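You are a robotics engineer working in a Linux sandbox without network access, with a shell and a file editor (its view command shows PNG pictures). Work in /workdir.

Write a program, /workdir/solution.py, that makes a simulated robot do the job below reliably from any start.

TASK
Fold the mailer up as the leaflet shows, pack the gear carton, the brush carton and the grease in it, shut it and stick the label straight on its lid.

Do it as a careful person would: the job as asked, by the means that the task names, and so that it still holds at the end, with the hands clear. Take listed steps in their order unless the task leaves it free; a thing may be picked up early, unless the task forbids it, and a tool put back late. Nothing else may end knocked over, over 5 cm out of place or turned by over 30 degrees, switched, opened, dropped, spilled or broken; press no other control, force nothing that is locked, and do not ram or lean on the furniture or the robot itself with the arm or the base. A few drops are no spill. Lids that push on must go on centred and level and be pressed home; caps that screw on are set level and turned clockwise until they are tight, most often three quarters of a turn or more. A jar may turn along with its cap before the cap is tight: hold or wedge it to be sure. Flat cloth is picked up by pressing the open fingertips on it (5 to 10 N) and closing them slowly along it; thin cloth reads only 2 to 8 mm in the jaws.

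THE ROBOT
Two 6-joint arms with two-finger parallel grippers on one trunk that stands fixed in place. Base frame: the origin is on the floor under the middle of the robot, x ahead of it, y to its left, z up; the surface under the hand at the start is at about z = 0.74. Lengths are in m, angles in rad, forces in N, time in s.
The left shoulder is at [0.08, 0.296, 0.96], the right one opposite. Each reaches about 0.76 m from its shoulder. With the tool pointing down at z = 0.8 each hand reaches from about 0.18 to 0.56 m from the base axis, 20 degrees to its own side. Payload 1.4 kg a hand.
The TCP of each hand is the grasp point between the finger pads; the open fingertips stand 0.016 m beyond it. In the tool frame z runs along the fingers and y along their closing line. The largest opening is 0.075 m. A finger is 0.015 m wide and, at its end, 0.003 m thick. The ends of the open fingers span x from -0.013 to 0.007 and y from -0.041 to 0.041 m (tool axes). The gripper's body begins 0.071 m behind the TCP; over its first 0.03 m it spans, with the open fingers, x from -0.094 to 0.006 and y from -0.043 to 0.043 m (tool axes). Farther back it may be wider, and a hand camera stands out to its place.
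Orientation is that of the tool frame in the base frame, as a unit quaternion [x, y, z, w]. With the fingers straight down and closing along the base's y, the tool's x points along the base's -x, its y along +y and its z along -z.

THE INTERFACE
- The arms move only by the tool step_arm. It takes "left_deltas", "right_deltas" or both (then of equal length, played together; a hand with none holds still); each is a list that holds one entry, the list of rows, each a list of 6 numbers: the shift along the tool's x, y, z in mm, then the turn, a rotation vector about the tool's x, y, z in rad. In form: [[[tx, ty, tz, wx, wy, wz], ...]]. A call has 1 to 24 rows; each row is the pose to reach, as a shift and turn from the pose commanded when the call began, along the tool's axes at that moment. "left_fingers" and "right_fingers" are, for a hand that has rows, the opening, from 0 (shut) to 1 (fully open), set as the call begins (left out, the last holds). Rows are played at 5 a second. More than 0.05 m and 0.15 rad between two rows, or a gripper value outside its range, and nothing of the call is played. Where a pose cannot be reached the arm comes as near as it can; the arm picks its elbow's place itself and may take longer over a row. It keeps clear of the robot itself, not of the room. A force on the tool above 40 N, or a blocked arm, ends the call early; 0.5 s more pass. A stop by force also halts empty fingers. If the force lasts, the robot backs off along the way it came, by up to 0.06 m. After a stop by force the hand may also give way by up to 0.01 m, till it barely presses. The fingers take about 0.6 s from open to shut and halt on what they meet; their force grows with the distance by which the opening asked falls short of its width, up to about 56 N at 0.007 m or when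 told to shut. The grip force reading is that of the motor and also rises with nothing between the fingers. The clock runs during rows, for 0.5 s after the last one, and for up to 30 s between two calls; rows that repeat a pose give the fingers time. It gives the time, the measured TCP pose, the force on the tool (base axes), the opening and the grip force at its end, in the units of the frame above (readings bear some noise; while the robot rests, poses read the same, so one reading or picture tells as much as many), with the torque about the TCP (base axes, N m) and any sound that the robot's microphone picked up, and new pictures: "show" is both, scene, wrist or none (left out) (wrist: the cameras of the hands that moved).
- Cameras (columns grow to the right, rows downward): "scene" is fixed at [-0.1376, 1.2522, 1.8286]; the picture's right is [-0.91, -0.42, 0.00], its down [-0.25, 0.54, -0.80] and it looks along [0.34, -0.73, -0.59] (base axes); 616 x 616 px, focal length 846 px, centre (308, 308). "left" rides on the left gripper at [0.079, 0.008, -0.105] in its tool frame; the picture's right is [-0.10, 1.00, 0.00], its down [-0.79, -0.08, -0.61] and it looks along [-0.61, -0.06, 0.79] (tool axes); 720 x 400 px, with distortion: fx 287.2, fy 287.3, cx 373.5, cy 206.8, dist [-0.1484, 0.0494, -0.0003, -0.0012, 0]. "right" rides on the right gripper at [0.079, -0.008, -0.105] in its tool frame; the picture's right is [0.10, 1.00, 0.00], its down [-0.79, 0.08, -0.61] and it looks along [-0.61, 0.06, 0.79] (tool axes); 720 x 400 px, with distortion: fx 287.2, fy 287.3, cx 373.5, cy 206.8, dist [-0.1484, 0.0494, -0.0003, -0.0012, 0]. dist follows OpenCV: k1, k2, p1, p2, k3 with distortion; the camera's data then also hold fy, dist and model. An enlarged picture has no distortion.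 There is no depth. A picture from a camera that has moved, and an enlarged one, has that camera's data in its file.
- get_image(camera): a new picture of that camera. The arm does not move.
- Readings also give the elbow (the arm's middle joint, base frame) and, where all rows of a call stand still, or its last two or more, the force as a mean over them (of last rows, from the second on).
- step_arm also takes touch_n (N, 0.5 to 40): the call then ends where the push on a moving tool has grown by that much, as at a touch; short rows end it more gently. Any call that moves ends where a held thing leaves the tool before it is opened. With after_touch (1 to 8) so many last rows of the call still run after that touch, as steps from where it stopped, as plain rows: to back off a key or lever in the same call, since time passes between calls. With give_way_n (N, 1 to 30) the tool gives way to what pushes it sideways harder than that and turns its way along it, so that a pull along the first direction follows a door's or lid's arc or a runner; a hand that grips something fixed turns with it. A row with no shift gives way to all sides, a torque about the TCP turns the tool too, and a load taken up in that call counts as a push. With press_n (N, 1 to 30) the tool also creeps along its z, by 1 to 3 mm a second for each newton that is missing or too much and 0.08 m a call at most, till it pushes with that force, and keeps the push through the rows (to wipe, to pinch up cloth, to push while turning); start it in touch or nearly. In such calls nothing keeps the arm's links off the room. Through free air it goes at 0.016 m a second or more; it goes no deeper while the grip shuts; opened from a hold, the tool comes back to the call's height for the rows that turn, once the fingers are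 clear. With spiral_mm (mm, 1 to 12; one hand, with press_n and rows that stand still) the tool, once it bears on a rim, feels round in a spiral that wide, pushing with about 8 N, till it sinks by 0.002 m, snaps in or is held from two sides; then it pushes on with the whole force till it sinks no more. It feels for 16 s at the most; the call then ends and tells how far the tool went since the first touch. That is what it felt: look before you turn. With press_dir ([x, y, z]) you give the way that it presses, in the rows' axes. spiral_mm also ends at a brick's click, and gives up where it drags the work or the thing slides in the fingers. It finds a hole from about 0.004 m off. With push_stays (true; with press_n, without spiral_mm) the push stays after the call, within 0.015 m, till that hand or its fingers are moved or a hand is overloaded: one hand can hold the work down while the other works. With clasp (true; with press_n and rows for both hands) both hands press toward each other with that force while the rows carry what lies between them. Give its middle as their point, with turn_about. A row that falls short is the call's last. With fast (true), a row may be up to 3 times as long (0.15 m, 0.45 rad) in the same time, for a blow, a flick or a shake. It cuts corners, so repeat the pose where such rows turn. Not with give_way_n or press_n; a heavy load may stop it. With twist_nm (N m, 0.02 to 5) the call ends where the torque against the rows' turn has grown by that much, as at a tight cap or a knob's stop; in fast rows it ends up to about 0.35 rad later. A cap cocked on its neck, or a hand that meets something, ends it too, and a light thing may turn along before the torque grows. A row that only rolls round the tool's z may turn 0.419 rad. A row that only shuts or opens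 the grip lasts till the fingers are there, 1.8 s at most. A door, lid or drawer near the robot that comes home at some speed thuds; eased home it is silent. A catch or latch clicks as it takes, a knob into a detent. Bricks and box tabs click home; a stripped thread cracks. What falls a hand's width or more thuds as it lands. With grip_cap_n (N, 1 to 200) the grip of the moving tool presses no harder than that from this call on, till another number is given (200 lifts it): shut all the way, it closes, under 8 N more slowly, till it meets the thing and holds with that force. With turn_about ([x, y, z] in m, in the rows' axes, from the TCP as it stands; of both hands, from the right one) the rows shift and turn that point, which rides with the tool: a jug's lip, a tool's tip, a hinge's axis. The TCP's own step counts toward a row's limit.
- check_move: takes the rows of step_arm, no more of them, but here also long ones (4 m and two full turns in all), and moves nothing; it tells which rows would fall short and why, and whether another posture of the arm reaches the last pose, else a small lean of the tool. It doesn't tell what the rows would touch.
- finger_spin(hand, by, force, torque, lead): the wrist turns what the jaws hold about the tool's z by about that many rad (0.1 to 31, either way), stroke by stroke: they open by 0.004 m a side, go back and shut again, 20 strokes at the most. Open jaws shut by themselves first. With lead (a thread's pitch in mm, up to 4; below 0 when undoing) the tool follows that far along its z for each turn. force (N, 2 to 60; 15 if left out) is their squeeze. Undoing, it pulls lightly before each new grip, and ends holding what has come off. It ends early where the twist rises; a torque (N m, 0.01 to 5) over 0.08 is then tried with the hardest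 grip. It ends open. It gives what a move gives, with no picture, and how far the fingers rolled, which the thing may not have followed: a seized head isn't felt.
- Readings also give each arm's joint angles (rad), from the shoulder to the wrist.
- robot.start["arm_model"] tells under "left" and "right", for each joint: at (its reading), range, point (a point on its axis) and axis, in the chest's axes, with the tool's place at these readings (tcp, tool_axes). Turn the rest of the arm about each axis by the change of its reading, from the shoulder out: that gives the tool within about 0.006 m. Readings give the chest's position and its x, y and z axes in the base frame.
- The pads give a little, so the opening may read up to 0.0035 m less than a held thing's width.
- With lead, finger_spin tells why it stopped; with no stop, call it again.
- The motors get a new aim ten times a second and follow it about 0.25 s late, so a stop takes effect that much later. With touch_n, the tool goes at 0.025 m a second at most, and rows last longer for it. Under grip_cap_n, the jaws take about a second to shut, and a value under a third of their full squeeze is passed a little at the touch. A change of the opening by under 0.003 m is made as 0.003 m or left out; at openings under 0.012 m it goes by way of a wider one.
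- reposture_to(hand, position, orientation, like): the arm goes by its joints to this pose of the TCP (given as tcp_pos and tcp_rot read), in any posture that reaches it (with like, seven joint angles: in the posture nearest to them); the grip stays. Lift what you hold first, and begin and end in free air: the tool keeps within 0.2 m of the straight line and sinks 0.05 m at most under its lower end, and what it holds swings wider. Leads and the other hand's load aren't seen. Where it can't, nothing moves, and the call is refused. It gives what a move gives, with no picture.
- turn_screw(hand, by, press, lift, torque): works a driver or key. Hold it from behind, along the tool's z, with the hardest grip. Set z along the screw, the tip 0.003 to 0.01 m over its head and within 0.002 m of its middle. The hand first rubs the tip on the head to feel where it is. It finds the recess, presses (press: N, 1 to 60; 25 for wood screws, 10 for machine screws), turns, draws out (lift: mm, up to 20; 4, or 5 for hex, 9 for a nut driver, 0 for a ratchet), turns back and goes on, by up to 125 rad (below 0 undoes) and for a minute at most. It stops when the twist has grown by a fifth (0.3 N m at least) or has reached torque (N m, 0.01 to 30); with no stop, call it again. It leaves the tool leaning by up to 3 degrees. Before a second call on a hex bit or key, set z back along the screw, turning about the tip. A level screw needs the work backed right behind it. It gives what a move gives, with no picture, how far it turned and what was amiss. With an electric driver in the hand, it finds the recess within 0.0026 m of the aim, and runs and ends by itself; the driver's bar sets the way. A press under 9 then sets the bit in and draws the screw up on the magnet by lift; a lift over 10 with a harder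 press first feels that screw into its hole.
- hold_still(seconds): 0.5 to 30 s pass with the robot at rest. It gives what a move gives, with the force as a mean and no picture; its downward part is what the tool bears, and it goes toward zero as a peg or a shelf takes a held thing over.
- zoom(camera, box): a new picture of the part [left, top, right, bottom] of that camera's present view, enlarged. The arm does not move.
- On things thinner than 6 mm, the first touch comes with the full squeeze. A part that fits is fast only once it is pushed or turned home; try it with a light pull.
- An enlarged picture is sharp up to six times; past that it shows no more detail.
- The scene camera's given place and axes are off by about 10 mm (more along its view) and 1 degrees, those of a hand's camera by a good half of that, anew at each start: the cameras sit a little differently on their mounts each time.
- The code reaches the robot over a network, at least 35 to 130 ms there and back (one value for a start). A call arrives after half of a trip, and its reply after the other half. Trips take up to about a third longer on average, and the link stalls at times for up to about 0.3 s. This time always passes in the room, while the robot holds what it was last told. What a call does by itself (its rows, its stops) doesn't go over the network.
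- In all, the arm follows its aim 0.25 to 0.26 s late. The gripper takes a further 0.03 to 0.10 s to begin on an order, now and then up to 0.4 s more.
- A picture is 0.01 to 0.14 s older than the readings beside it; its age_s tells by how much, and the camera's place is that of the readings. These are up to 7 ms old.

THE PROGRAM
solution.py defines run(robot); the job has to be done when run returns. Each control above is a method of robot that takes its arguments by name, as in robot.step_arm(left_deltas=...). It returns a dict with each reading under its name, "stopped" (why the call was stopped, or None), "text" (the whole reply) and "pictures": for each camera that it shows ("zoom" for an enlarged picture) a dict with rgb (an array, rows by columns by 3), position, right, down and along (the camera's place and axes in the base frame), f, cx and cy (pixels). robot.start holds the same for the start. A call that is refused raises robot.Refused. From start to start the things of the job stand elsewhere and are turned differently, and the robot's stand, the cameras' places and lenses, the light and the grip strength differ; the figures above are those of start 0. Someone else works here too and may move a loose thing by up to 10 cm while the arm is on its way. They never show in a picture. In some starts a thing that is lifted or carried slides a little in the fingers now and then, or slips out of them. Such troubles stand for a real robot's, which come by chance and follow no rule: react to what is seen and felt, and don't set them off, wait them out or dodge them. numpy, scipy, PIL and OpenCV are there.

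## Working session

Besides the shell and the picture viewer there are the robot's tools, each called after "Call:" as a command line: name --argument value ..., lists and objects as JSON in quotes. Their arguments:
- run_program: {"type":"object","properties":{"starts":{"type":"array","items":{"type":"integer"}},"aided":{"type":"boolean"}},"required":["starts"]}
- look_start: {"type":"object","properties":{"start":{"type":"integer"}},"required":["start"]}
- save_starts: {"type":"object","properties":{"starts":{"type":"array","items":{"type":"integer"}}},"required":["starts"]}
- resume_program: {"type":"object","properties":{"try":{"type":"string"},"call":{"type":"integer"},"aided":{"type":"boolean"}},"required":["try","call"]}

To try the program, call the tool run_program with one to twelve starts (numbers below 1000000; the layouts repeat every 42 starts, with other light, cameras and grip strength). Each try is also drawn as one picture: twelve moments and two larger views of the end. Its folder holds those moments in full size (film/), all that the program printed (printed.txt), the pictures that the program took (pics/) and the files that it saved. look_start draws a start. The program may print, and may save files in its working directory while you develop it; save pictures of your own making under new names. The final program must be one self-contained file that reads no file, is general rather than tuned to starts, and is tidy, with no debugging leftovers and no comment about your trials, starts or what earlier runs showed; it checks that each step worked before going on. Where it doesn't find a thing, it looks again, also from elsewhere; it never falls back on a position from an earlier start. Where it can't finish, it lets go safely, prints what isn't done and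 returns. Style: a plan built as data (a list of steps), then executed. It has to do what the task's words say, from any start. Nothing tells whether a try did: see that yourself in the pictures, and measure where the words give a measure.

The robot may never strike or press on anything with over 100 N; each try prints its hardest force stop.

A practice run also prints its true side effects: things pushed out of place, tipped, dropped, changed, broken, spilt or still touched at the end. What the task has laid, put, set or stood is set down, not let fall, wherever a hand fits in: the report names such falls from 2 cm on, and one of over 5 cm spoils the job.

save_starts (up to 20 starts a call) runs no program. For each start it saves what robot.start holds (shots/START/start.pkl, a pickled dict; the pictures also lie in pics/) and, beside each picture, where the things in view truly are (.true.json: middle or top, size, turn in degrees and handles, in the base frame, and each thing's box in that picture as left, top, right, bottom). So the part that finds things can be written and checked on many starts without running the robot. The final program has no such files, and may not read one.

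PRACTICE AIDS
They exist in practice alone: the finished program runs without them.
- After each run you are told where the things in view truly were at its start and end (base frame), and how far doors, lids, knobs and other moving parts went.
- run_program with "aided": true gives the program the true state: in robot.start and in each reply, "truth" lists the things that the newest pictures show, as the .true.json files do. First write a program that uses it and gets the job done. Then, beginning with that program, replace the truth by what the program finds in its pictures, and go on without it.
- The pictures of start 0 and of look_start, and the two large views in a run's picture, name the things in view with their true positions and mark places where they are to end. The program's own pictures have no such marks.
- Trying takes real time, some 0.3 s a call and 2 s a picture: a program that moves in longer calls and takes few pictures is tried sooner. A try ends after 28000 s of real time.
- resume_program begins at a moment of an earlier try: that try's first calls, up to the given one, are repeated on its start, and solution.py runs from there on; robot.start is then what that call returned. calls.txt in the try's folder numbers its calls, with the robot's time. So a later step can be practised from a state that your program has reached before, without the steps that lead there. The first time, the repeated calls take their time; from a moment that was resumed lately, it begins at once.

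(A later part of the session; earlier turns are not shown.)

```bash
cd /workdir; cat /tmp/c2.txt /tmp/c1.txt; grep -c 'try [1-9]' runs/092*/log.txt; grep 'try [1-9]' runs/092*/log.txt | cut -c1-100; awk '/## roll and lock the right/,/## pack/' runs/092_start47/log.txt | cut -c1-190
```

```text
91_start109 57s () ([22, 23, 28, 23, 20, 25, 20, 19, 22, 51, 26, 35, 31, 49, 12], '111011101100001', 'L-1 Backstop', '[357 -29 -1]')
91_start116 84s ('brush carton', 'grease') ([14, 23, 20, 30, 22, 18, 22, 16, 23, 45, 23, 36, 31, 52, 12], '111011010100001', 'L-1 Backstop', '[361 -22 4]')
91_start120 135s ('grease',) ([11, 22, 29, 31, 21, 19, 23, 19, 24, 56, 41, 28, 12, 29, 12], '111011111101000', 'R+1 Backstop', '[398 27 43]')
91_start124 297s () ([19, 11, 25, 21, 20, 17, 21, 21, 21, 56, 42, 28, 30, 38, 12], '110011011100001', 'L-1 Backstop', '[354 7 3]')
091_start88 49s () ([22, 9, 33, 20, 22, 19, 21, 20, 16, 31, 27, 38, 32, 38, 12], '110011010100001', 'L-1 Backstop', '[378 -63 3]')
091_start92 58s () ([17, 21, 28, 28, 22, 28, 25, 23, 23, 33, 25, 54, 32, 68, 12], '111011111100001', 'L-1 Backstop', '[378 -53 5]')
091_start96 48s () ([23, 10, 28, 30, 24, 21, 26, 21, 24, 26, 23, 35, 32, 35, 12], '110111111100001', 'R+1 Backstop', '[369 -53 3]')
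090_start20 55s ('gear carton', 'brush carton') ([25, 10, 29, 31, 23, 22, 34, 19, 24, 52, 25, 42, 30, 56, 12], '100011101100001', 'L-1 Backstop', '[377 3 6]')
090_start58 41s ('grease',) ([25, 18, 28, 23, 21, 21, 21, 20, 28, 37, 36, 37, 30, 37, 12], '110011101100001', 'L-1 Backstop', '[378 30 3]')
090_start60 52s () ([10, 21, 21, 32, 16, 21, 22, 23, 28, 56, 31, 26, 30, 38, 8], '111011111100001', 'L-1 Backstop', '[356 49 11]')
090_start61 77s () ([23, 16, 15, 34, 23, 17, 23, 21, 14, 56, 25, 33, 31, 44, 12], '110011010100001', 'L-1 Backstop', '[357 9 3]')
91_start123 50s () ([24, 12, 29, 29, 20, 21, 22, 20, 21, 31, 26, 38, 32, 38, 12], '110011101100001', 'R+1 Backstop', '[371 -60 3]')
090_start36 48s ('grease',) ([12, 22, 29, 31, 19, 19, 23, 19, 24, 55, 40, 29, 12, 29, 12], '111011111101000', 'R+1 Backstop', '[404 27 44]')
91_start101 42s () ([23, 21, 11, 29, 15, 20, 24, 22, 22, 39, 23, 39, 31, 39, 12], '110011111100001', 'L-1 Backstop', '[377 9 8]')
091_start87 69s ('brush carton',) ([21, 23, 22, 38, 21, 18, 21, 12, 23, 41, 22, 37, 31, 49, 12], '111011010100001', 'L-1 Backstop', '[363 -16 5]')
runs/092_start101/log.txt:0
runs/092_start121/log.txt:0
runs/092_start123/log.txt:1
runs/092_start47/log.txt:3
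runs/092_start52/log.txt:0
runs/092_start56/log.txt:0
runs/092_start65/log.txt:0
runs/092_start72/log.txt:0
runs/092_start80/log.txt:0
runs/092_start87/log.txt:0
runs/092_start93/log.txt:1
runs/092_start96/log.txt:0
runs/092_start123/log.txt:  do ear_moves {'end': 'back'} R+1 WallPinch try 1 266
runs/092_start47/log.txt:  do lock_side_moves  R+1 WallPinch try 1 431
runs/092_start47/log.txt:  do lock_side_moves  R+1 WallPinch try 2 460
runs/092_start47/log.txt:  do lock_side_moves  R+1 WallPinch try 1 539
runs/092_start93/log.txt:  do ear_moves {'end': 'back'} R+1 WallPinch try 1 274
## roll and lock the right wall | call 337 t 746 pics 91 cpu 110 real 1334
  take R+1 WallPinch 337
     . 338 R [53 -60 37] m[-3 -2 0] F[-1 -0 -0] w2.7 back=88 box[-2.0 -2.1 -0.1]
     . 339 R [52 -64 37] m[-2 3 0] F[-1 0 -0] w27.5  box[-2.2 -2.2 0.1]
     . 340 R [52 -63 113] m[-2 2 4] F[0 0 1] w27.5  box[-2.2 -2.2 0.1]
   trim right 0 [8 2 -19 11 11 4]
   trim left 1 [-2 -1 5 -5 2 5]
   measure [344, 345] [391 184 -0] moved[-0.5 -1.8 0.3] 0.2s sc 195 ag 0.83 err[1.7 0.3 -0.1] 
     . 346 L [-52 -59 66] m[-0 1 1] F[-1 -0 2] w32.0  box[-1.7 -0.3 0.1]
     . 347 L [-52 -60 36] m[0 2 1] F[-0 -0 1] w32.0  box[-1.7 -0.3 0.1]
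     . 348 L [-52 -59 36] m[0 2 1] F[-0 -0 1] w2.7  box[-2.4 -2.1 0.8]
     . 349 L [-52 -59 35] m[0 2 2] F[-0 -0 -7] w2.7  box[-2.4 -2.1 0.8]
   trim right 1 [7 -5 8 -4 -5 3]
   measure [352, 353, 354] [388 185 0] moved[-1.1 -3.1 0.7] 0.4s sc 217 ag 0.81 err[1.3 -1.1 -0.1] 
  do raise_side_moves  R+1 WallPinch try 0 354
     . 356 R [235 -28 56] m[-1 2 1] F[-1 0 -1] w0.0  box[-1.3 1.1 0.1]
     . 357 L [-52 -29 79] m[0 1 0] F[-0 0 -0] w2.7  box[-1.0 8.1 -0.5] tilt 24
     . 358 R [199 -28 7] m[-1 2 0] F[-1 1 -1] w0.0  box[-0.9 8.1 -0.5] tilt 24
     . 359 L [-54 -48 39] m[3 -5 -0] F[0 -0 -0] w2.7 ri=3 rt=4 ro=7 box[-6.4 9.4 1.1] tilt 1
     . 359 R [204 -14 10] m[1 4 -0] F[-1 1 -1] w0.0  box[-6.4 9.4 1.1] tilt 1
     . 360 L [-56 -51 36] m[4 -2 1] F[0 -1 -7] w2.7  box[-7.1 7.9 1.4] tilt 1
     . 361 R [88 -10 101] m[1 0 -3] F[-1 0 -1] w0.0 ri=6 rt=7 ro=87 box[-7.0 7.9 1.4]
     . 363 R [204 -12 110] m[-0 2 1] F[0 -0 0] w0.0 ri=1 rt=1 box[-7.0 7.8 1.3]
   trim right 2 [4 -8 11 -5 4 7]
   measure [365, 366, 367] [395 193 2] moved[-7.3 6.8 1.2] 1.0s sc 286 ag 0.82 err[-0.3 -1.0 -0.1] ro=46(87)
  do lock_side_moves  R+1 WallPinch try 0 367
     . 369 R [201 -11 46] m[-0 1 -1] F[-1 1 -1] w52.0 ro=45 box[0.6 0.8 -0.2]
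     . 370 R [120 -9 92] m[1 -1 -3] F[-1 0 -1] w52.0 rt=3 ro=89 box[0.6 0.8 -0.2]
     . 371 R [90 -9 85] m[2 5 1] F[-1 0 -2] w52.0 ri=13 rt=40 box[0.6 0.8 -0.2]
     . 372 R [83 -5 56] m[-3 2 2] F[0 0 -2] w52.0 rt=90 ri=11 rbe=90 box[0.6 0.8 -0.2]
     . 373 R [84 -6 48] m[-7 2 -4] F[0 1 -4] w47.9 rt=99 ri=18 box[0.6 0.8 -0.2]
     . 374 R [76 -4 38] m[2 -0 -7] F[-0 1 -4] w42.2 ri=28 box[0.6 0.8 -0.2]
     . 375 R [79 -2 24] m[2 -2 -5] F[-0 1 -4] w36.0 ri=46 box[0.6 0.8 -0.2]
     . 376 R [83 -2 23] m[-0 -1 -1] F[0 -1 -1] w26.5 ri=58 box[0.6 0.8 -0.2]
     . 377 R [85 -3 23] m[0 -1 -1] F[-0 -0 -1] w23.8 ri=61 box[0.6 0.8 -0.2]
     . 378 R [85 -3 23] m[2 -1 -1] F[0 0 -1] w21.1 ri=73 rt=89 box[0.6 0.8 -0.2]
   !! 379 stopped in row 2 (left hand): the force on the tool passed its limit at 40 N (the readings
!!!! Setback at 'roll and lock the right wall': stopped in row 2 (left hand): the force on the tool passed its limit at 40 N (the readings are from after the stop); the commanded pose is now
  let go 379
   >> 382 heard: click, click
   trim right 0 [-3 3 8 -8 -6 -4]
     . 386 L [-47 -59 37] m[1 1 0] F[0 0 0] w2.7  box[4.9 -4.7 -1.5]
     . 387 L [-47 -60 36] m[1 1 1] F[-0 -0 1] w27.5  box[4.9 -4.7 -1.5]
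     . 388 L [-46 -60 116] m[0 1 1] F[0 0 0] w27.5  box[4.9 -4.7 -1.5]
   trim left 0 [4 4 -6 8 5 -6]
   measure [390, 391] [390 186 -0] moved[6.5 -4.5 -1.7] 0.9s sc 173 ag 0.77 err[1.7 0.3 -0.2] ro=89(90) rt=73(80) ri=98(99)
  take R+1 WallPinch 391
   trim left 1 [-5 2 6 -3 -1 1]
   measure [393, 394] [390 186 0] moved[-0.5 0.0 0.0] 0.3s sc 166 ag 0.76 err[1.2 0.3 -0.2] rt=72(80)
     . 395 L [-52 -58 66] m[0 1 1] F[-0 -0 1] w32.0  box[-1.2 -0.3 0.2]
     . 396 L [-52 -60 37] m[0 3 0] F[-0 -0 0] w32.0  box[-1.2 -0.3 0.2]
     . 397 L [-53 -58 36] m[1 2 1] F[-0 0 0] w2.7  box[-1.9 -2.3 0.8]
     . 398 L [-53 -59 35] m[1 2 2] F[-0 -0 -6] w2.7  box[-1.9 -2.3 0.8]
   trim right 1 [0 9 -8 0 -1 2]
   measure [401, 402, 403] [387 187 1] moved[-1.1 -3.4 0.6] 1.1s sc 198 ag 0.77 err[0.8 -1.0 -0.1] rt=72(80)
  do lock_side_moves  R+1 WallPinch try 0 403
     . 406 R [92 -3 73] m[-2 -1 -1] F[-0 -0 -0] w36.0 rt=80 ri=99 box[-0.7 1.0 0.0]
     . 407 R [92 -2 23] m[-1 -1 -1] F[-0 0 -0] w36.0  box[-0.7 1.0 0.0]
     . 408 R [89 -4 19] m[-4 0 3] F[-0 -0 -0] w23.1  box[-0.7 1.0 0.0]
     . 409 R [93 -4 16] m[-6 1 6] F[-0 -1 1] w19.0  box[-0.7 1.0 0.0]
     . 410 R [92 -3 19] m[-2 -1 2] F[0 -1 1] w13.9  box[-0.7 1.0 0.0]
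     . 411 R [91 -3 20] m[-0 -0 2] F[0 -0 -1] w9.2  box[-0.7 1.0 0.0]
     . 412 R [89 -6 19] m[1 2 3] F[0 1 -3] w9.5  box[-0.7 1.0 0.0]
     . 413 R [90 -5 19] m[1 2 2] F[1 0 -2] w10.9  box[-0.7 1.0 0.0]
     . 414 R [89 -5 20] m[1 1 2] F[3 -2 1] w11.9 rt=82 box[-0.8 1.5 0.3]
     . 415 R [94 -2 23] m[-3 -1 -1] F[3 -2 3] w23.8 ri=97 box[-0.7 1.0 0.0]
     . 416 R [97 -3 101] m[-7 -0 1] F[3 -3 4] w23.8  box[-0.7 1.0 0.0]
   trim right 2 [-42 -20 68 -73 -53 -6]
   measure [418, 419, 420] [388 188 1] moved[-0.6 1.3 -0.1] 2.1s sc 186 ag 0.76 err[0.3 0.3 -0.2] rbe=85(90) ro=89(90) rt=77(83) ri=92(97)
     . 422 R [90 7 75] m[-3 -2 -1] F[2 -2 3] w4.1  box[-0.2 -0.4 0.1]
     . 424 R [91 6 67] m[-3 -1 -1] F[2 -2 2] w4.1  box[-0.2 -0.4 0.1]
     . 425 R [91 4 64] m[-3 0 2] F[2 -2 -2] w4.1  box[-0.2 -0.4 0.1]
     . 426 R [89 4 63] m[-2 1 2] F[2 -2 -6] w4.1  box[-0.2 -0.4 0.1]
     . 427 R [91 6 115] m[-4 -2 1] F[2 -2 3] w4.1  box[-0.2 -0.4 0.1]
   trim right 3 [-13 -49 80 -63 -15 -12]
   measure [429, 430, 431] [387 188 1] moved[0.1 -1.0 0.2] 2.0s sc 141 ag 0.72 err[0.4 -0.7 0.0] ro=90(90) rt=77(83) ri=91(96)
  do lock_side_moves  R+1 WallPinch try 1 431
     . 433 R [93 -3 74] m[-2 -1 -2] F[1 -1 1] w36.0  box[-0.3 0.6 -0.1]
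     . 434 R [92 -3 24] m[-1 -0 -2] F[1 -1 1] w36.0  box[-0.3 0.6 -0.1]
     . 435 R [90 -6 19] m[-5 2 3] F[1 -2 2] w23.1  box[-0.3 0.6 -0.1]
     . 436 R [93 -5 17] m[-6 1 5] F[1 -2 2] w19.0  box[-0.3 0.6 -0.1]
     . 437 R [92 -4 20] m[-2 0 1] F[2 -2 3] w13.9  box[-0.3 0.6 -0.1]
     . 438 R [91 -4 20] m[-0 1 2] F[2 -2 1] w8.8 rt=84 box[-0.0 0.6 -0.2]
     . 439 R [89 -7 20] m[1 3 2] F[2 -1 -1] w8.8 ri=95 box[-0.0 0.6 -0.2]
     . 440 R [89 -6 20] m[1 2 1] F[2 -1 -1] w9.9 rt=87 box[-0.3 1.1 0.1]
     . 441 R [90 -6 21] m[0 2 1] F[3 -2 1] w11.6 ri=93 box[-0.3 1.1 0.1]
     . 442 R [93 -3 23] m[-2 -1 -1] F[3 -2 4] w23.5  box[-0.3 0.9 0.1]
     . 443 R [97 -3 103] m[-6 -0 -1] F[3 -3 4] w23.5  box[-0.3 0.6 -0.1]
   trim right 4 [-10 -67 105 -82 -17 -7]
   measure [445, 446, 447] [388 188 1] moved[-0.4 0.6 -0.1] 2.6s sc 176 ag 0.76 err[-0.1 -0.1 -0.1] rbe=85(90) ro=89(90) rt=76(87) ri=93(92)
     . 449 R [90 6 76] m[-2 -1 -2] F[2 -2 3] w4.1  box[0.2 0.1 -0.1]
     . 453 R [92 6 67] m[-4 -1 -2] F[2 -2 3] w4.1  box[0.2 0.1 -0.1]
     . 454 R [92 3 64] m[-4 1 2] F[2 -2 -2] w4.1  box[0.2 0.1 -0.1]
     . 455 R [90 2 63] m[-2 2 2] F[2 -2 -6] w4.1  box[0.2 0.1 -0.1]
     . 456 R [92 4 115] m[-4 0 0] F[3 -3 3] w4.1  box[0.2 0.1 -0.1]
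   trim right 5 [-25 -49 87 -58 -32 -10]
   measure [458, 459, 460] [388 188 1] moved[0.5 0.7 -0.2] 0.6s sc 198 ag 0.82 err[0.5 0.6 -0.2] ro=89(90) rt=77(87) ri=92(92)
  do lock_side_moves  R+1 WallPinch try 2 460
     . 462 R [94 -4 73] m[-3 0 -1] F[2 -2 2] w36.0  box[-0.3 -0.6 0.1]
     . 463 R [92 -4 23] m[-1 0 -1] F[2 -2 2] w36.0  box[-0.3 -0.6 0.1]
     . 464 R [90 -7 19] m[-5 3 3] F[2 -2 2] w23.1  box[-0.3 -0.6 0.1]
     . 465 R [92 -7 17] m[-5 3 5] F[2 -2 2] w19.0  box[-0.3 -0.6 0.1]
     . 466 R [91 -5 20] m[-1 1 2] F[2 -2 3] w13.9  box[-0.1 -0.6 0.1]
     . 467 R [90 -5 19] m[0 1 3] F[2 -2 1] w9.2  box[-0.1 -0.6 0.1]
     . 468 R [89 -7 19] m[1 3 3] F[2 -2 -0] w8.8 rt=89 box[-0.1 -0.6 0.1]
     . 469 R [89 -7 19] m[1 3 2] F[3 -1 -0] w9.9 ri=90 box[-0.3 0.1 0.1]
     . 470 R [89 -7 19] m[1 3 2] F[3 -2 2] w11.6 rt=91 box[-0.4 0.6 0.4]
     . 471 R [93 -4 23] m[-2 0 -1] F[3 -3 4] w23.8 li=98 box[-0.4 -0.1 0.4]
     . 472 R [96 -3 102] m[-6 -0 -1] F[3 -3 4] w23.8  box[-0.4 -0.1 0.4]
   trim right 6 [-32 -23 74 -75 -50 -2]
   measure [474, 475, 476] [389 188 1] moved[-0.3 0.3 0.1] 0.8s sc 229 ag 0.79 err[0.1 0.2 -0.0] rbe=85(90) ro=89(90) rt=75(90) ri=94(89)
     . 478 R [92 6 77] m[-5 -1 -4] F[3 -3 3] w4.1  box[-0.0 -0.2 0.0]
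     . 482 R [92 5 66] m[-5 -0 -0] F[2 -3 3] w4.1  box[-0.0 -0.2 0.0]
     . 483 R [93 3 64] m[-5 2 2] F[3 -3 -1] w4.1  box[-0.0 -0.2 0.0]
     . 484 R [91 2 64] m[-4 3 2] F[3 -2 -5] w4.1  box[-0.0 -0.2 0.0]
     . 485 R [94 5 115] m[-7 -1 0] F[3 -3 4] w4.1  box[-0.0 -0.2 0.0]
   trim right 7 [-24 -21 61 -64 -39 -1]
   measure [487, 488, 489] [389 187 1] moved[0.7 -0.1 0.1] 1.7s sc 164 ag 0.77 err[0.7 0.1 0.0] ro=90(90) rt=77(90) ri=92(89)
!!!! Setback at 'roll and lock the right wall': the card doesn't stay as it should
  let go 489
     . 490 L [-51 -56 36] m[-0 2 1] F[-0 0 1] w2.7 back=90 box[-0.5 -1.1 -0.0]
     . 491 L [-52 -55 36] m[0 0 1] F[-0 -0 1] w27.5  box[-0.5 -1.1 -0.0]
     . 492 L [-52 -54 117] m[0 -1 0] F[-0 -0 0] w27.5  box[-0.4 -1.1 -0.1]
   trim left 2 [5 -1 1 4 7 7]
   measure [494, 495] [387 187 1] moved[0.6 -1.5 -0.1] 1.0s sc 219 ag 0.80 err[0.7 -0.0 0.3] ro=90(90) rt=64(90) ri=85(89)
   route 20.4s from [387 187 1]
        roll and lock the right wall   R+1 WallPinch [427 47 53] 25 ['R+1 WallPinch 8']
        pack the three items           L-1 - [427 47 53] 20 
        turn in the lid's right wing   R+1 TuckPinch [367 -33 8] 25 ['R+1 WallPinch 7']
  take R+1 WallPinch 495
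   measure [497, 498] [387 186 1] moved[0.6 -0.0 -0.1] 0.6s sc 143 ag 0.77 err[1.6 -0.5 -0.1] rt=74(90) ri=93(89)
     . 499 L [-52 -57 68] m[-0 0 -1] F[0 0 -1] w32.0  box[-1.6 0.5 0.1]
     . 500 L [-52 -57 38] m[-0 1 -1] F[-0 0 -1] w32.0  box[-1.6 0.5 0.1]
     . 501 L [-52 -57 37] m[-0 0 -0] F[-0 -0 0] w2.7  box[-2.0 -0.8 0.4]
     . 502 L [-52 -57 37] m[-0 0 0] F[-0 -0 -8] w2.7  box[-1.9 -0.7 0.4]
  carry to [427 47 53] 502
     . 505 L [153 -37 38] m[-0 1 -1] F[0 0 -1] w2.7  box[139.0 38.3 53.1]
     . 506 L [-52 -57 37] m[-0 1 0] F[-0 -0 -8] w2.7  box[-0.9 0.3 0.5]
   trim right 8 [-43 -2 45 -44 -55 -23]
   measure [509, 510, 511] [425 49 54] moved[-2.8 0.0 0.5] 0.6s sc 178 ag 0.79 err[-2.0 -0.1 -0.3] rbe=85(90) rt=82(90) ri=100(89)
  do lock_side_moves  R+1 WallPinch try 0 511
     . 513 R [91 -6 68] m[-1 2 4] F[1 -4 2] w36.0  box[2.0 0.0 0.1]
     . 514 R [91 -4 21] m[-0 -0 1] F[1 -3 2] w36.0  box[2.0 0.0 0.1]
     . 515 R [85 -9 14] m[-0 5 7] F[0 -4 2] w23.1  box[2.0 0.0 0.1]
     . 516 R [88 -9 16] m[-1 5 6] F[0 -3 1] w19.0  box[2.0 0.0 0.1]
     . 517 R [91 -5 19] m[-2 2 3] F[0 -3 2] w13.9  box[2.0 0.0 0.1]
     . 518 R [92 -6 18] m[-1 2 3] F[0 -3 0] w9.2  box[2.0 0.0 0.1]
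     . 519 R [90 -5 18] m[1 1 3] F[1 -3 -2] w9.2  box[2.0 0.0 0.1]
     . 520 R [90 -4 19] m[0 1 3] F[1 -4 -2] w9.9  box[2.0 0.0 0.1]
     . 521 R [91 -5 18] m[-1 2 3] F[2 -4 -2] w11.9  box[2.0 -0.7 -0.2]
     . 522 R [92 -4 20] m[-1 0 1] F[0 -3 2] w23.8  box[2.0 -0.7 -0.2]
     . 523 R [93 -8 99] m[-2 4 3] F[0 -3 2] w23.8  box[2.0 -0.7 -0.2]
   trim right 9 [-24 -10 49 -40 -32 -24]
   measure [525, 526, 527] [425 47 53] moved[0.4 -1.0 -0.3] 1.4s sc 179 ag 0.78 err[-1.6 -0.4 -0.1] rbe=85(90) ro=90(90) rt=82(90) ri=99(89)
     . 529 R [89 2 72] m[-1 2 2] F[0 -3 2] w4.1  box[1.6 0.4 0.1]
     . 532 R [90 3 65] m[-2 2 1] F[0 -3 1] w4.1  box[1.6 0.4 0.1]
     . 533 R [89 3 64] m[-2 2 2] F[0 -3 -3] w4.1  box[1.6 0.4 0.1]
     . 534 R [89 3 64] m[-1 2 2] F[0 -2 -8] w4.1  box[1.6 0.4 0.1]
     . 535 R [90 1 113] m[-2 4 3] F[0 -3 2] w4.1  box[1.6 0.4 0.1]
   trim right 10 [-23 -15 52 -40 -31 -25]
   measure [537, 538, 539] [426 47 53] moved[1.3 0.1 -0.0] 2.5s sc 157 ag 0.75 err[-0.4 -0.2 0.2] rbe=85(90) ro=90(90) rt=74(90) ri=89(89)
  do lock_side_moves  R+1 WallPinch try 1 539
     . 541 R [93 -7 69] m[-2 3 3] F[0 -3 2] w36.0  box[0.3 0.3 0.1]
     . 542 R [92 -6 20] m[-1 2 2] F[0 -3 2] w36.0  box[0.3 0.3 0.1]
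     . 543 R [86 -10 15] m[-1 6 6] F[0 -2 1] w23.1  box[0.3 0.3 0.1]
     . 544 R [87 -10 16] m[-0 6 6] F[0 -3 1] w19.0  box[0.3 0.3 0.1]
     . 545 R [91 -4 21] m[-1 1 1] F[0 -3 1] w13.9  box[0.3 0.3 0.1]
     . 546 R [91 -5 20] m[-0 1 2] F[0 -2 -0] w9.2  box[0.3 0.3 0.1]
     . 547 R [89 -4 20] m[2 0 2] F[1 -3 -2] w9.2  box[0.3 0.3 0.1]
     . 548 R [89 -4 20] m[2 -0 2] F[2 -3 -3] w9.9  box[0.3 0.3 0.1]
     . 549 R [90 -5 20] m[0 2 2] F[2 -3 -3] w11.6  box[0.8 -0.6 -0.5]
     . 550 R [90 -4 20] m[0 0 2] F[1 -3 2] w23.5  box[0.8 -0.6 -0.5]
     . 551 R [92 -7 99] m[-2 3 3] F[0 -2 1] w23.5  box[0.8 -0.6 -0.5]
   trim right 11 [-19 -14 44 -30 -25 -23]
   measure [553, 554, 555] [425 46 53] moved[0.3 -1.1 -0.5] 1.5s sc 178 ag 0.80 err[-0.6 -0.6 -0.1] rbe=85(90) ro=90(90) rt=82(91) ri=98(88)
     . 557 R [89 2 71] m[-2 2 2] F[0 -3 2] w4.1  box[0.6 0.4 0.1]
     . 559 R [90 3 64] m[-3 2 2] F[0 -2 1] w4.1  box[0.6 0.4 0.1]
     . 560 R [89 3 64] m[-2 1 2] F[0 -2 -4] w4.1  box[0.6 0.4 0.1]
     . 561 R [88 4 64] m[-1 1 2] F[0 -2 -8] w4.1  box[0.6 0.4 0.1]
     . 562 R [90 2 114] m[-2 3 2] F[0 -2 1] w4.1  box[0.6 0.4 0.1]
   trim right 12 [-17 -16 53 -39 -27 -17]
   measure [564, 565, 566] [425 46 53] moved[-0.3 0.1 0.1] 1.0s sc 183 ag 0.81 err[-0.9 -0.5 -0.0] rbe=85(90) ro=90(90) rt=82(91) ri=98(88)
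## pack the three items | call 566 t 1160 pics 143 cpu 168 real 2067
```

```bash
cd /workdir; ls; ls src; wc -l src/*; grep -n located runs/092_*/log.txt | head -80
```

```text
__pycache__
dev
old
pics
runs
shots
solution.py
src
start0
v
a_math.py
b_card.py
c_view.py
d_arm.py
e_body.py
f_hand.py
g_moves.py
h_rehearse.py
hh_grasp.py
i_route.py
j_pilot.py
k_things.py
l_fit.py
m_job.py
n_survey.py
o_plan.py
   119 src/a_math.py
   129 src/b_card.py
   153 src/c_view.py
   323 src/d_arm.py
   157 src/e_body.py
   260 src/f_hand.py
   394 src/g_moves.py
   187 src/h_rehearse.py
    87 src/hh_grasp.py
   129 src/i_route.py
   167 src/j_pilot.py
   116 src/k_things.py
   220 src/l_fit.py
   355 src/m_job.py
    87 src/n_survey.py
   348 src/o_plan.py
  3231 total
runs/092_start101/log.txt:319:   located gear carton True [47 -3 12] 0
runs/092_start101/log.txt:332:   located brush carton True [-3 -4 11] 0
runs/092_start101/log.txt:345:   located grease True [-52 -6 12] 0
runs/092_start121/log.txt:305:   located gear carton True [46 -6 12] 0
runs/092_start121/log.txt:319:   located brush carton True [-4 -5 11] 0
runs/092_start121/log.txt:332:   located grease True [-53 -6 12] 0
runs/092_start123/log.txt:304:   located gear carton False [-372 246 9] 0
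runs/092_start123/log.txt:317:   located gear carton True [49 -7 12] 0
runs/092_start123/log.txt:333:   located brush carton False [-263 301 8] 0
runs/092_start123/log.txt:364:   located brush carton True [-2 -5 11] 0
runs/092_start123/log.txt:377:   located grease True [-51 -4 12] 0
runs/092_start47/log.txt:411:   located gear carton True [45 -4 12] 0
runs/092_start47/log.txt:424:   located brush carton True [-4 -3 11] 0
runs/092_start47/log.txt:437:   located grease True [-55 -5 12] 0
runs/092_start52/log.txt:315:   located gear carton True [45 -5 12] 0
runs/092_start52/log.txt:328:   located brush carton True [-0 -5 11] 0
runs/092_start52/log.txt:342:   located grease True [-54 -5 12] 0
runs/092_start56/log.txt:341:   located gear carton True [46 -6 12] 0
runs/092_start56/log.txt:354:   located brush carton True [-3 -6 11] 0
runs/092_start56/log.txt:367:   located grease True [-55 -6 12] 0
runs/092_start65/log.txt:326:   located gear carton True [41 -4 12] 0
runs/092_start65/log.txt:339:   located brush carton True [-2 -3 11] 0
runs/092_start65/log.txt:352:   located grease True [-52 -6 12] 0
runs/092_start72/log.txt:301:   located gear carton True [48 -4 12] 0
runs/092_start72/log.txt:314:   located brush carton True [-1 -4 11] 0
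runs/092_start72/log.txt:328:   located grease True [-50 -3 12] 0
runs/092_start80/log.txt:308:   located gear carton True [44 -5 12] 0
runs/092_start80/log.txt:321:   located brush carton True [-1 -6 11] 0
runs/092_start80/log.txt:334:   located grease True [-52 -5 12] 0
runs/092_start87/log.txt:327:   located gear carton True [47 -4 12] 0
runs/092_start87/log.txt:340:   located brush carton True [0 -3 11] 0
runs/092_start87/log.txt:354:   located grease True [-51 -5 12] 0
runs/092_start93/log.txt:328:   located gear carton True [45 -4 12] 0
runs/092_start93/log.txt:341:   located brush carton True [-0 -4 11] 0
runs/092_start93/log.txt:354:   located grease True [-52 -6 12] 0
runs/092_start96/log.txt:298:   located gear carton True [49 -5 12] 0
runs/092_start96/log.txt:311:   located brush carton True [1 -6 11] 0
runs/092_start96/log.txt:324:   located grease True [-51 -7 12] 0
```

```bash
cd /workdir; cat src/o_plan.py
```

```text
# ---------------------------------------------------------------- steps
# A step's moves serve the router's rehearsal too. After each try of a step, the pictures tell whether it is done.

class Fold:
    """Moves that leave some creases at least at the given angles. A fold with a peak goes farther at each new try."""

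    def __init__(self, script, goal, peak=None, **fixed):
        self.script, self.goal, self.peak, self.fixed = script, goal, peak, fixed

    def moves(self, angles, hold, attempt=0):
        return self.script(angles, **self.fixed, **({"peak": self.peak + 5 * attempt} if self.peak else {}))

    def reached(self, angles, short=0):
        return all(angles[crease] >= least - short for crease, least in self.goal.items())

    def done(self, job, grip, attempt):
        """After two tries a little less will do."""
        return self.reached(grip.cast.angles(job.room.angles), 3 * max(attempt - 1, 0))

    def perform(self, job, grip, attempt):
        moves = grip.cast.moves(self.moves(grip.cast.angles(job.room.angles), grip.hold, attempt))
        if not any(grip.cast.worker in move.paths for move in moves):
            job.park(grip.cast.worker)
        if not grip.hold:
            job.approach(grip.cast.worker, moves)
        job.play(moves)
        job.inspect(grip.cast.worker, list(after({}, moves)))


class Press(Fold):
    """A fold that is made at least once, however the card looks."""

    def done(self, job, grip, attempt):
        return attempt > 0 and super().done(job, grip, attempt)


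class Check:
    """A step that is done again if the steps after it have undone it."""

    def __init__(self, step):
        self.done, self.perform = step.done, step.perform

    def moves(self, angles, hold):
        return []

    def reached(self, angles):
        return True


class Lock(Fold):
    """A side wall is rolled over. It is locked once both its tabs have clicked, or else if it stays up try after try."""

    def __init__(self):
        super().__init__(lock_side_moves, {"right outer": 75})
        self.stands, self.clicks = 0, 0

    def moves(self, angles, hold, attempt=None):
        return self.script(angles) + (click_side_moves() if attempt is None else [])

    def reached(self, angles):
        return False

    def done(self, job, grip, attempt):
        return set(grip.cast.angles(LOCKED)) <= job.locked

    def perform(self, job, grip, attempt):
        self.clicks -= job.rig.clicks
        try:
            super().perform(job, grip, attempt)
            self.stands = self.stands + 1 if grip.cast.angles(job.room.angles)["right outer"] > 75 else 0
            if self.stands and self.clicks + job.rig.clicks < 2:
                job.play(grip.cast.moves(click_side_moves()))
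                if self.clicks + job.rig.clicks < 2:
                    job.inspect(grip.cast.worker, list(grip.cast.angles(ROLLED)))
        finally:
            self.clicks += job.rig.clicks
        if self.stands > 4 or self.stands and self.clicks >= 2:
            job.lock(grip.cast.angles(LOCKED))


class Pack:
    """An item goes to its slot in the box."""

    def __init__(self, item, x):
        self.item, self.x = item, x

    def moves(self, angles, hold, side=1):
        return put_moves(hand_at(side * self.x, -4, 9, (90, PACK_PITCH, 0)), KINDS[self.item].size[0], 72)

    def reached(self, angles):
        return False

    def done(self, job, grip, attempt):
        return self.item in job.packed

    def way(self, room, planned):
        """The grasp, with either hand, and the moves that bring the item to its slot most easily; None if none do."""
        item, best = room.items[self.item], (np.inf, None)
        for cast in CASTS:
            moves = cast.moves(self.moves(room.angles, None, cast.side * planned.side))
            putting = max(Rehearsal(moves, room.angles).margins(room, room.box[None])[0], 0.003 * (cast == planned))
            for grasp in item_grasps(cast.worker, item.size, True):
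                margin = min(putting, picking_margin(room, self.item, grasp)) - 0.002
                if margin > 0:
                    ends, _ = room.postures(grasp.hand, np.array([item.frame @ grasp.tip, room.box @ moves[0].paths[grasp.hand][0][0]]))
                    cost = penalty(margin) + 0.15 * np.linalg.norm(np.diff(ends, axis=0) * JOINT_WEIGHTS)
                    best = min(best, (cost, (grasp, moves)), key=lambda way: way[0])
        return best[1]

    def perform(self, job, grip, attempt):
        room, job.packing_cast = job.room, job.packing_cast if job.packed else grip.cast

        def choose():
            if not self.way(room, job.packing_cast):
                job.set_aside(self.item, room.box, room.angles, [(rehearse(grip, [self], room.angles), room.box[None])])
            way = self.way(room, job.packing_cast)
            if not way:
                raise Failed(f"the {self.item} can't be gripped where it lies")
            return way

        moves = job.pick_up(self.item, choose)
        job.approach(job.cargo.grasp.hand, moves)
        job.play(moves)
        job.unload()
        job.locate(self.item)


class Stick:
    """The label goes from the feeder onto the lid."""

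    def __init__(self, pinch):
        self.pinch, self.pinched, self.stuck = pinch, False, False
        self.place = LID_TOP @ pose([pinch.cast.side * LABEL_MIDDLE * MM, -LABEL_LENGTH / 2, 0])

    def moves(self, angles, hold):
        return lay_label_moves(self.place, self.pinch.cast.side, self.pinch.skew) + smooth_label_moves(self.place)

    def reached(self, angles):
        return False

    def done(self, job, grip, attempt):
        return self.stuck

    def perform(self, job, grip, attempt):
        cast, slope, skew = self.pinch
        job.park(other_hand(LABELLER))
        if not self.pinched or len(job.pilot.loads[LABELLER]) or self.seen_on_lid(job) is None:
            self.fetch(job)
            lay = cast.moves(lay_label_moves(self.place, cast.side, skew))
            job.approach(LABELLER, lay)
            job.play(lay[:2])
            job.pilot.loads[LABELLER] = NO_LOAD
            job.play(lay[2:])
            job.park(other_hand(LABELLER))
        smooth = cast.moves(smooth_label_moves(self.place))
        job.approach(LABELLER, smooth)
        job.play(smooth)
        job.inspect(LABELLER, ["lid"])
        label = self.seen_on_lid(job)
        self.stuck = label is not None
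        if self.stuck and abs(wrap(heading(label), np.pi)) > 5 * DEG:
            print("The label is on the lid, but not straight.")

    def fetch(self, job):
        """A label that was pinched before, and is neither on the lid nor on the feeder, still sticks to the fingers."""
        cast, slope, skew = self.pinch
        moves = cast.moves(take_label_moves(slope, skew))
        if not self.pinched:
            job.find("label")
            job.play(moves[:2], job.room.label)
        moves, self.pinched, job.pilot.loads[LABELLER] = moves[-1 if self.pinched else 2:], True, LABEL_LOAD
        job.play(moves, job.room.label)
        label, feeder = job.room.label, job.room.feeder
        if job.notice("label", job.look(LABELLER)):
            self.pinched, job.pilot.loads[LABELLER], job.room.feeder = False, NO_LOAD, feeder
            if apart(label, job.room.label) > 0.015:
                raise Hopeless("the label has slid out of place on the feeder")
            raise Failed("the label is still on the feeder")

    @staticmethod
    def seen_on_lid(job):
        """The label's pose in the box frame, if it shows on the lid."""
        kind, box = KINDS["label"], job.room.box
        lid = apply(box @ LID_TOP, _cuboid(160, 100, 0))
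        for look in (partial(job.zoom, lid), partial(job.look_at, LABELLER, lid + 0.004 * UP)):
            place = spot(look(), kind, box[:2, 3] - 0.05, box[:2, 3] + 0.05, lid[:, 2].mean() - kind.size[2])
            if place is not None and np.linalg.norm((place - box)[:2, 3]) < 0.07:
                return inverse(box) @ place


class Phase:
    """Steps that are done with one grip at one place. Carriers are the holds that can bring the mailer there, if only
    with some reluctance. Locked creases no longer move from then on; needs are the least angles to begin with."""

    def __init__(self, title, steps, holds=(None,), sides=(1, -1), workers=HANDS, carriers=(), regrips=1, reluctance=0,
                 locked=None, needs=None):
        self.title, self.steps, self.regrips, self.reluctance = title, steps, regrips, reluctance
        self.locked, self.needs, self.bad_places = locked or {}, needs or {}, []
        self.grips = [Grip(Cast(worker, side), hold) for worker in workers for side in sides for hold in holds]
        self.carriers = [Grip(cast, hold) for cast in CASTS for hold in carriers]
        self.packs = [step.item for step in steps if isinstance(step, Pack)]

    def ready(self, angles):
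        return all(angles[crease] >= least for crease, least in self.needs.items())

    def steps_left(self, grip, angles):
        return [step for step in self.steps if not step.reached(grip.cast.angles(angles))] or self.steps[-1:]


def build_plan(pinch):
    """The leaflet's steps. Moves are written for the right side; side -1 mirrors them."""
    ears = [Fold(ear_moves, {f"right {end} ear": 83}, 161, end=end) for end in ("front", "back")]
    ears.append(Check(ears[0]))
    raise_side = Fold(raise_side_moves, {"right outer": 32})
    wing = Fold(wing_moves, {"right wing": 86}, 158)
    wall = [WALL_PINCH]
    return [
        Phase("lift the front wall", [Fold(lift_front_moves, {"front": 26}, 78)], BRIDGES[:1], carriers=BRIDGES, regrips=3),
        Phase("lift the back wall", [Fold(lift_back_moves, {"back": 27}, 68)], BRIDGES[:1], carriers=BRIDGES, regrips=2),
        Phase("raise the front wall", [Fold(front_moves, {"front": 74}, 148)], [FLOOR_PIN], carriers=BRIDGES),
        Phase("raise the back wall", [Fold(back_moves, {"back": 78}, 150)], [FLAP_PIN], carriers=wall),
        Phase("turn in the right ears", ears, wall, [1], carriers=wall),
        Phase("turn in the left ears", ears, wall, [-1], carriers=wall),
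        Phase("roll and lock the left wall", [raise_side, Fold(square_back_moves, {"back": 84}, 93), Lock()], wall, [-1], carriers=wall),
        Phase("roll and lock the right wall", [raise_side, Lock()], wall, [1], carriers=wall),
        Phase("pack the three items", [Pack(item, x) for item, x in zip(ITEMS, (-49, -1, 49))], workers=[PACKER], carriers=wall),
        Phase("turn in the lid's right wing", [wing], [TUCK_PINCH], [1], carriers=wall),
        Phase("turn in the lid's left wing", [wing, Fold(bend_tuck_moves, {"tuck": 25}, 74)], [TUCK_PINCH], [-1]),
        Phase("lower the lid", [Fold(lower_lid_moves, {"lid": 32})], carriers=wall, reluctance=8, locked=WINGS_IN),
        Phase("tuck the flap in", [Fold(curl_tuck_moves, {"tuck": 67}, 136), Fold(tuck_in_moves, {"lid": HELD_SHUT}, 117)],
              [BACKSTOP], carriers=[CLASP], reluctance=9),
        Phase("press the lid home", [Press(press_lid_moves, {"lid": 87})], carriers=[CLASP], reluctance=4, needs={"lid": HELD_SHUT}),
        Phase("stick the label on", [Stick(pinch)], sides=[pinch.cast.side], workers=[LABELLER], carriers=[CLASP]),
    ]


# ---------------------------------------------------------------- carrying the plan out

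class Foreman:
    """Takes the job through the plan's phases, and finds a new route whenever the mailer has left the old one."""

    def __init__(self, job, plan):
        self.job, self.plan, self.stops, self.finished = job, list(plan), [], []

    def on_route(self):
        room, stop = self.job.room, self.stops[0]
        if stop.legs:
            return apart(room.box, stop.legs[0].boxes[0]) < 0.02
        return not self.plan[0].carriers or (apart(room.box, stop.box) < 0.025 and self.margin() > 0.002)

    def margin(self):
        """The room for the rest of this phase, with the mailer as it now lies."""
        room, grip = self.job.room, self.stops[0].grip
        rehearsal = rehearse(grip, self.plan[0].steps_left(grip, room.angles), room.angles)
        return min([rehearsal.margins(room, room.box[None])[0]]
                   + [rehearsal.footprint_margins(item, room.box[None])[0] + 0.004 for item in room.items.values()])

    def creases_in_play(self):
        if not self.stops:
            return []
        cast, hold = self.stops[0].grip
        angles = cast.angles(self.job.room.angles)
        return list(cast.angles(after({}, [move for step in self.plan[0].steps for move in step.moves(angles, hold)])))

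    def route(self):
        stops, aside = Router(self.job.room, self.plan).best()
        if not stops and not (self.stops and not self.stops[0].legs):
            self.job.room.daring = 0.005
            raise Failed("the hands find no place at which to fold the mailer")
        if stops:
            sweeps = [(stop.rehearsal, stop.box[None]) for stop in stops]
            sweeps += [(leg.rehearsal, leg.boxes) for stop in stops for leg in stop.legs]
            for name in aside:
                self.stops, packing = [], next(stop for phase, stop in zip(self.plan, stops) if phase.packs)
                self.job.set_aside(name, packing.box, packing.rehearsal.start, sweeps)
            self.stops = stops

    def arrive(self):
        for _ in range(3):
            if not self.stops or not self.on_route():
                self.route()
            while self.stops[0].legs and self.on_route():
                self.job.take(self.stops[0].legs[0].grip)
                if self.on_route():
                    self.job.carry(self.stops[0].legs.pop(0))
            if not self.stops[0].legs and self.on_route():
                return

    def work(self):
        job = self.job
        job.lock(self.plan[0].locked)
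        for step in self.plan[0].steps:
            for attempt in range(4):
                if self.stops and step.done(job, self.stops[0].grip, attempt):
                    break
                if attempt == 3 or not self.plan[0].ready(job.room.angles):
                    raise Failed("the card doesn't stay as it should")
                self.arrive()
                grip = self.stops[0].grip
                if job.grip != grip:
                    job.take(grip)
                    if grip.hold in (WALL_PINCH, TUCK_PINCH):
                        job.inspect(grip.cast.worker)
                step.perform(job, grip, attempt)

    def recover(self, setbacks):
        """Go back a phase if its work has come undone, and elsewhere on the bench if the trouble persists."""
        job = self.job
        job.let_go()
        job.take_stock(self.creases_in_play())
        if not self.plan[0].ready(job.room.angles):
            self.plan, self.stops = [self.finished.pop()] + self.plan, []
        elif setbacks > 1 and self.stops and self.plan[0].carriers:
            self.plan[0].bad_places.append(job.room.box)
            self.route()

    def carry_out(self):
        setbacks, patience = 0, 12
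        while self.plan:
            try:
                if setbacks:
                    self.recover(setbacks)
                self.work()
            except Failed as trouble:
                setbacks, patience = setbacks + 1, patience - 1
                print(f"Setback at '{self.plan[0].title}': {trouble}")
                if setbacks > 5 or not patience or isinstance(trouble, Hopeless):
                    raise
            else:
                self.finished.append(self.plan.pop(0))
                setbacks, self.stops = 0, self.stops[1:]


def run(robot):
    job, foreman = Job(robot), None
    try:
        get_ready(job)
        foreman = Foreman(job, build_plan(label_pinch_for(job.room)))
        foreman.carry_out()
    except (Failed, robot.Refused) as trouble:
        left = ", ".join(phase.title for phase in foreman.plan) if foreman else "the whole job"
        print(f"Stopped because {trouble}. Not done: {left}.")
    with suppress(Failed, robot.Refused):
        job.let_go()
        for name in HANDS:
            job.park(name)
```

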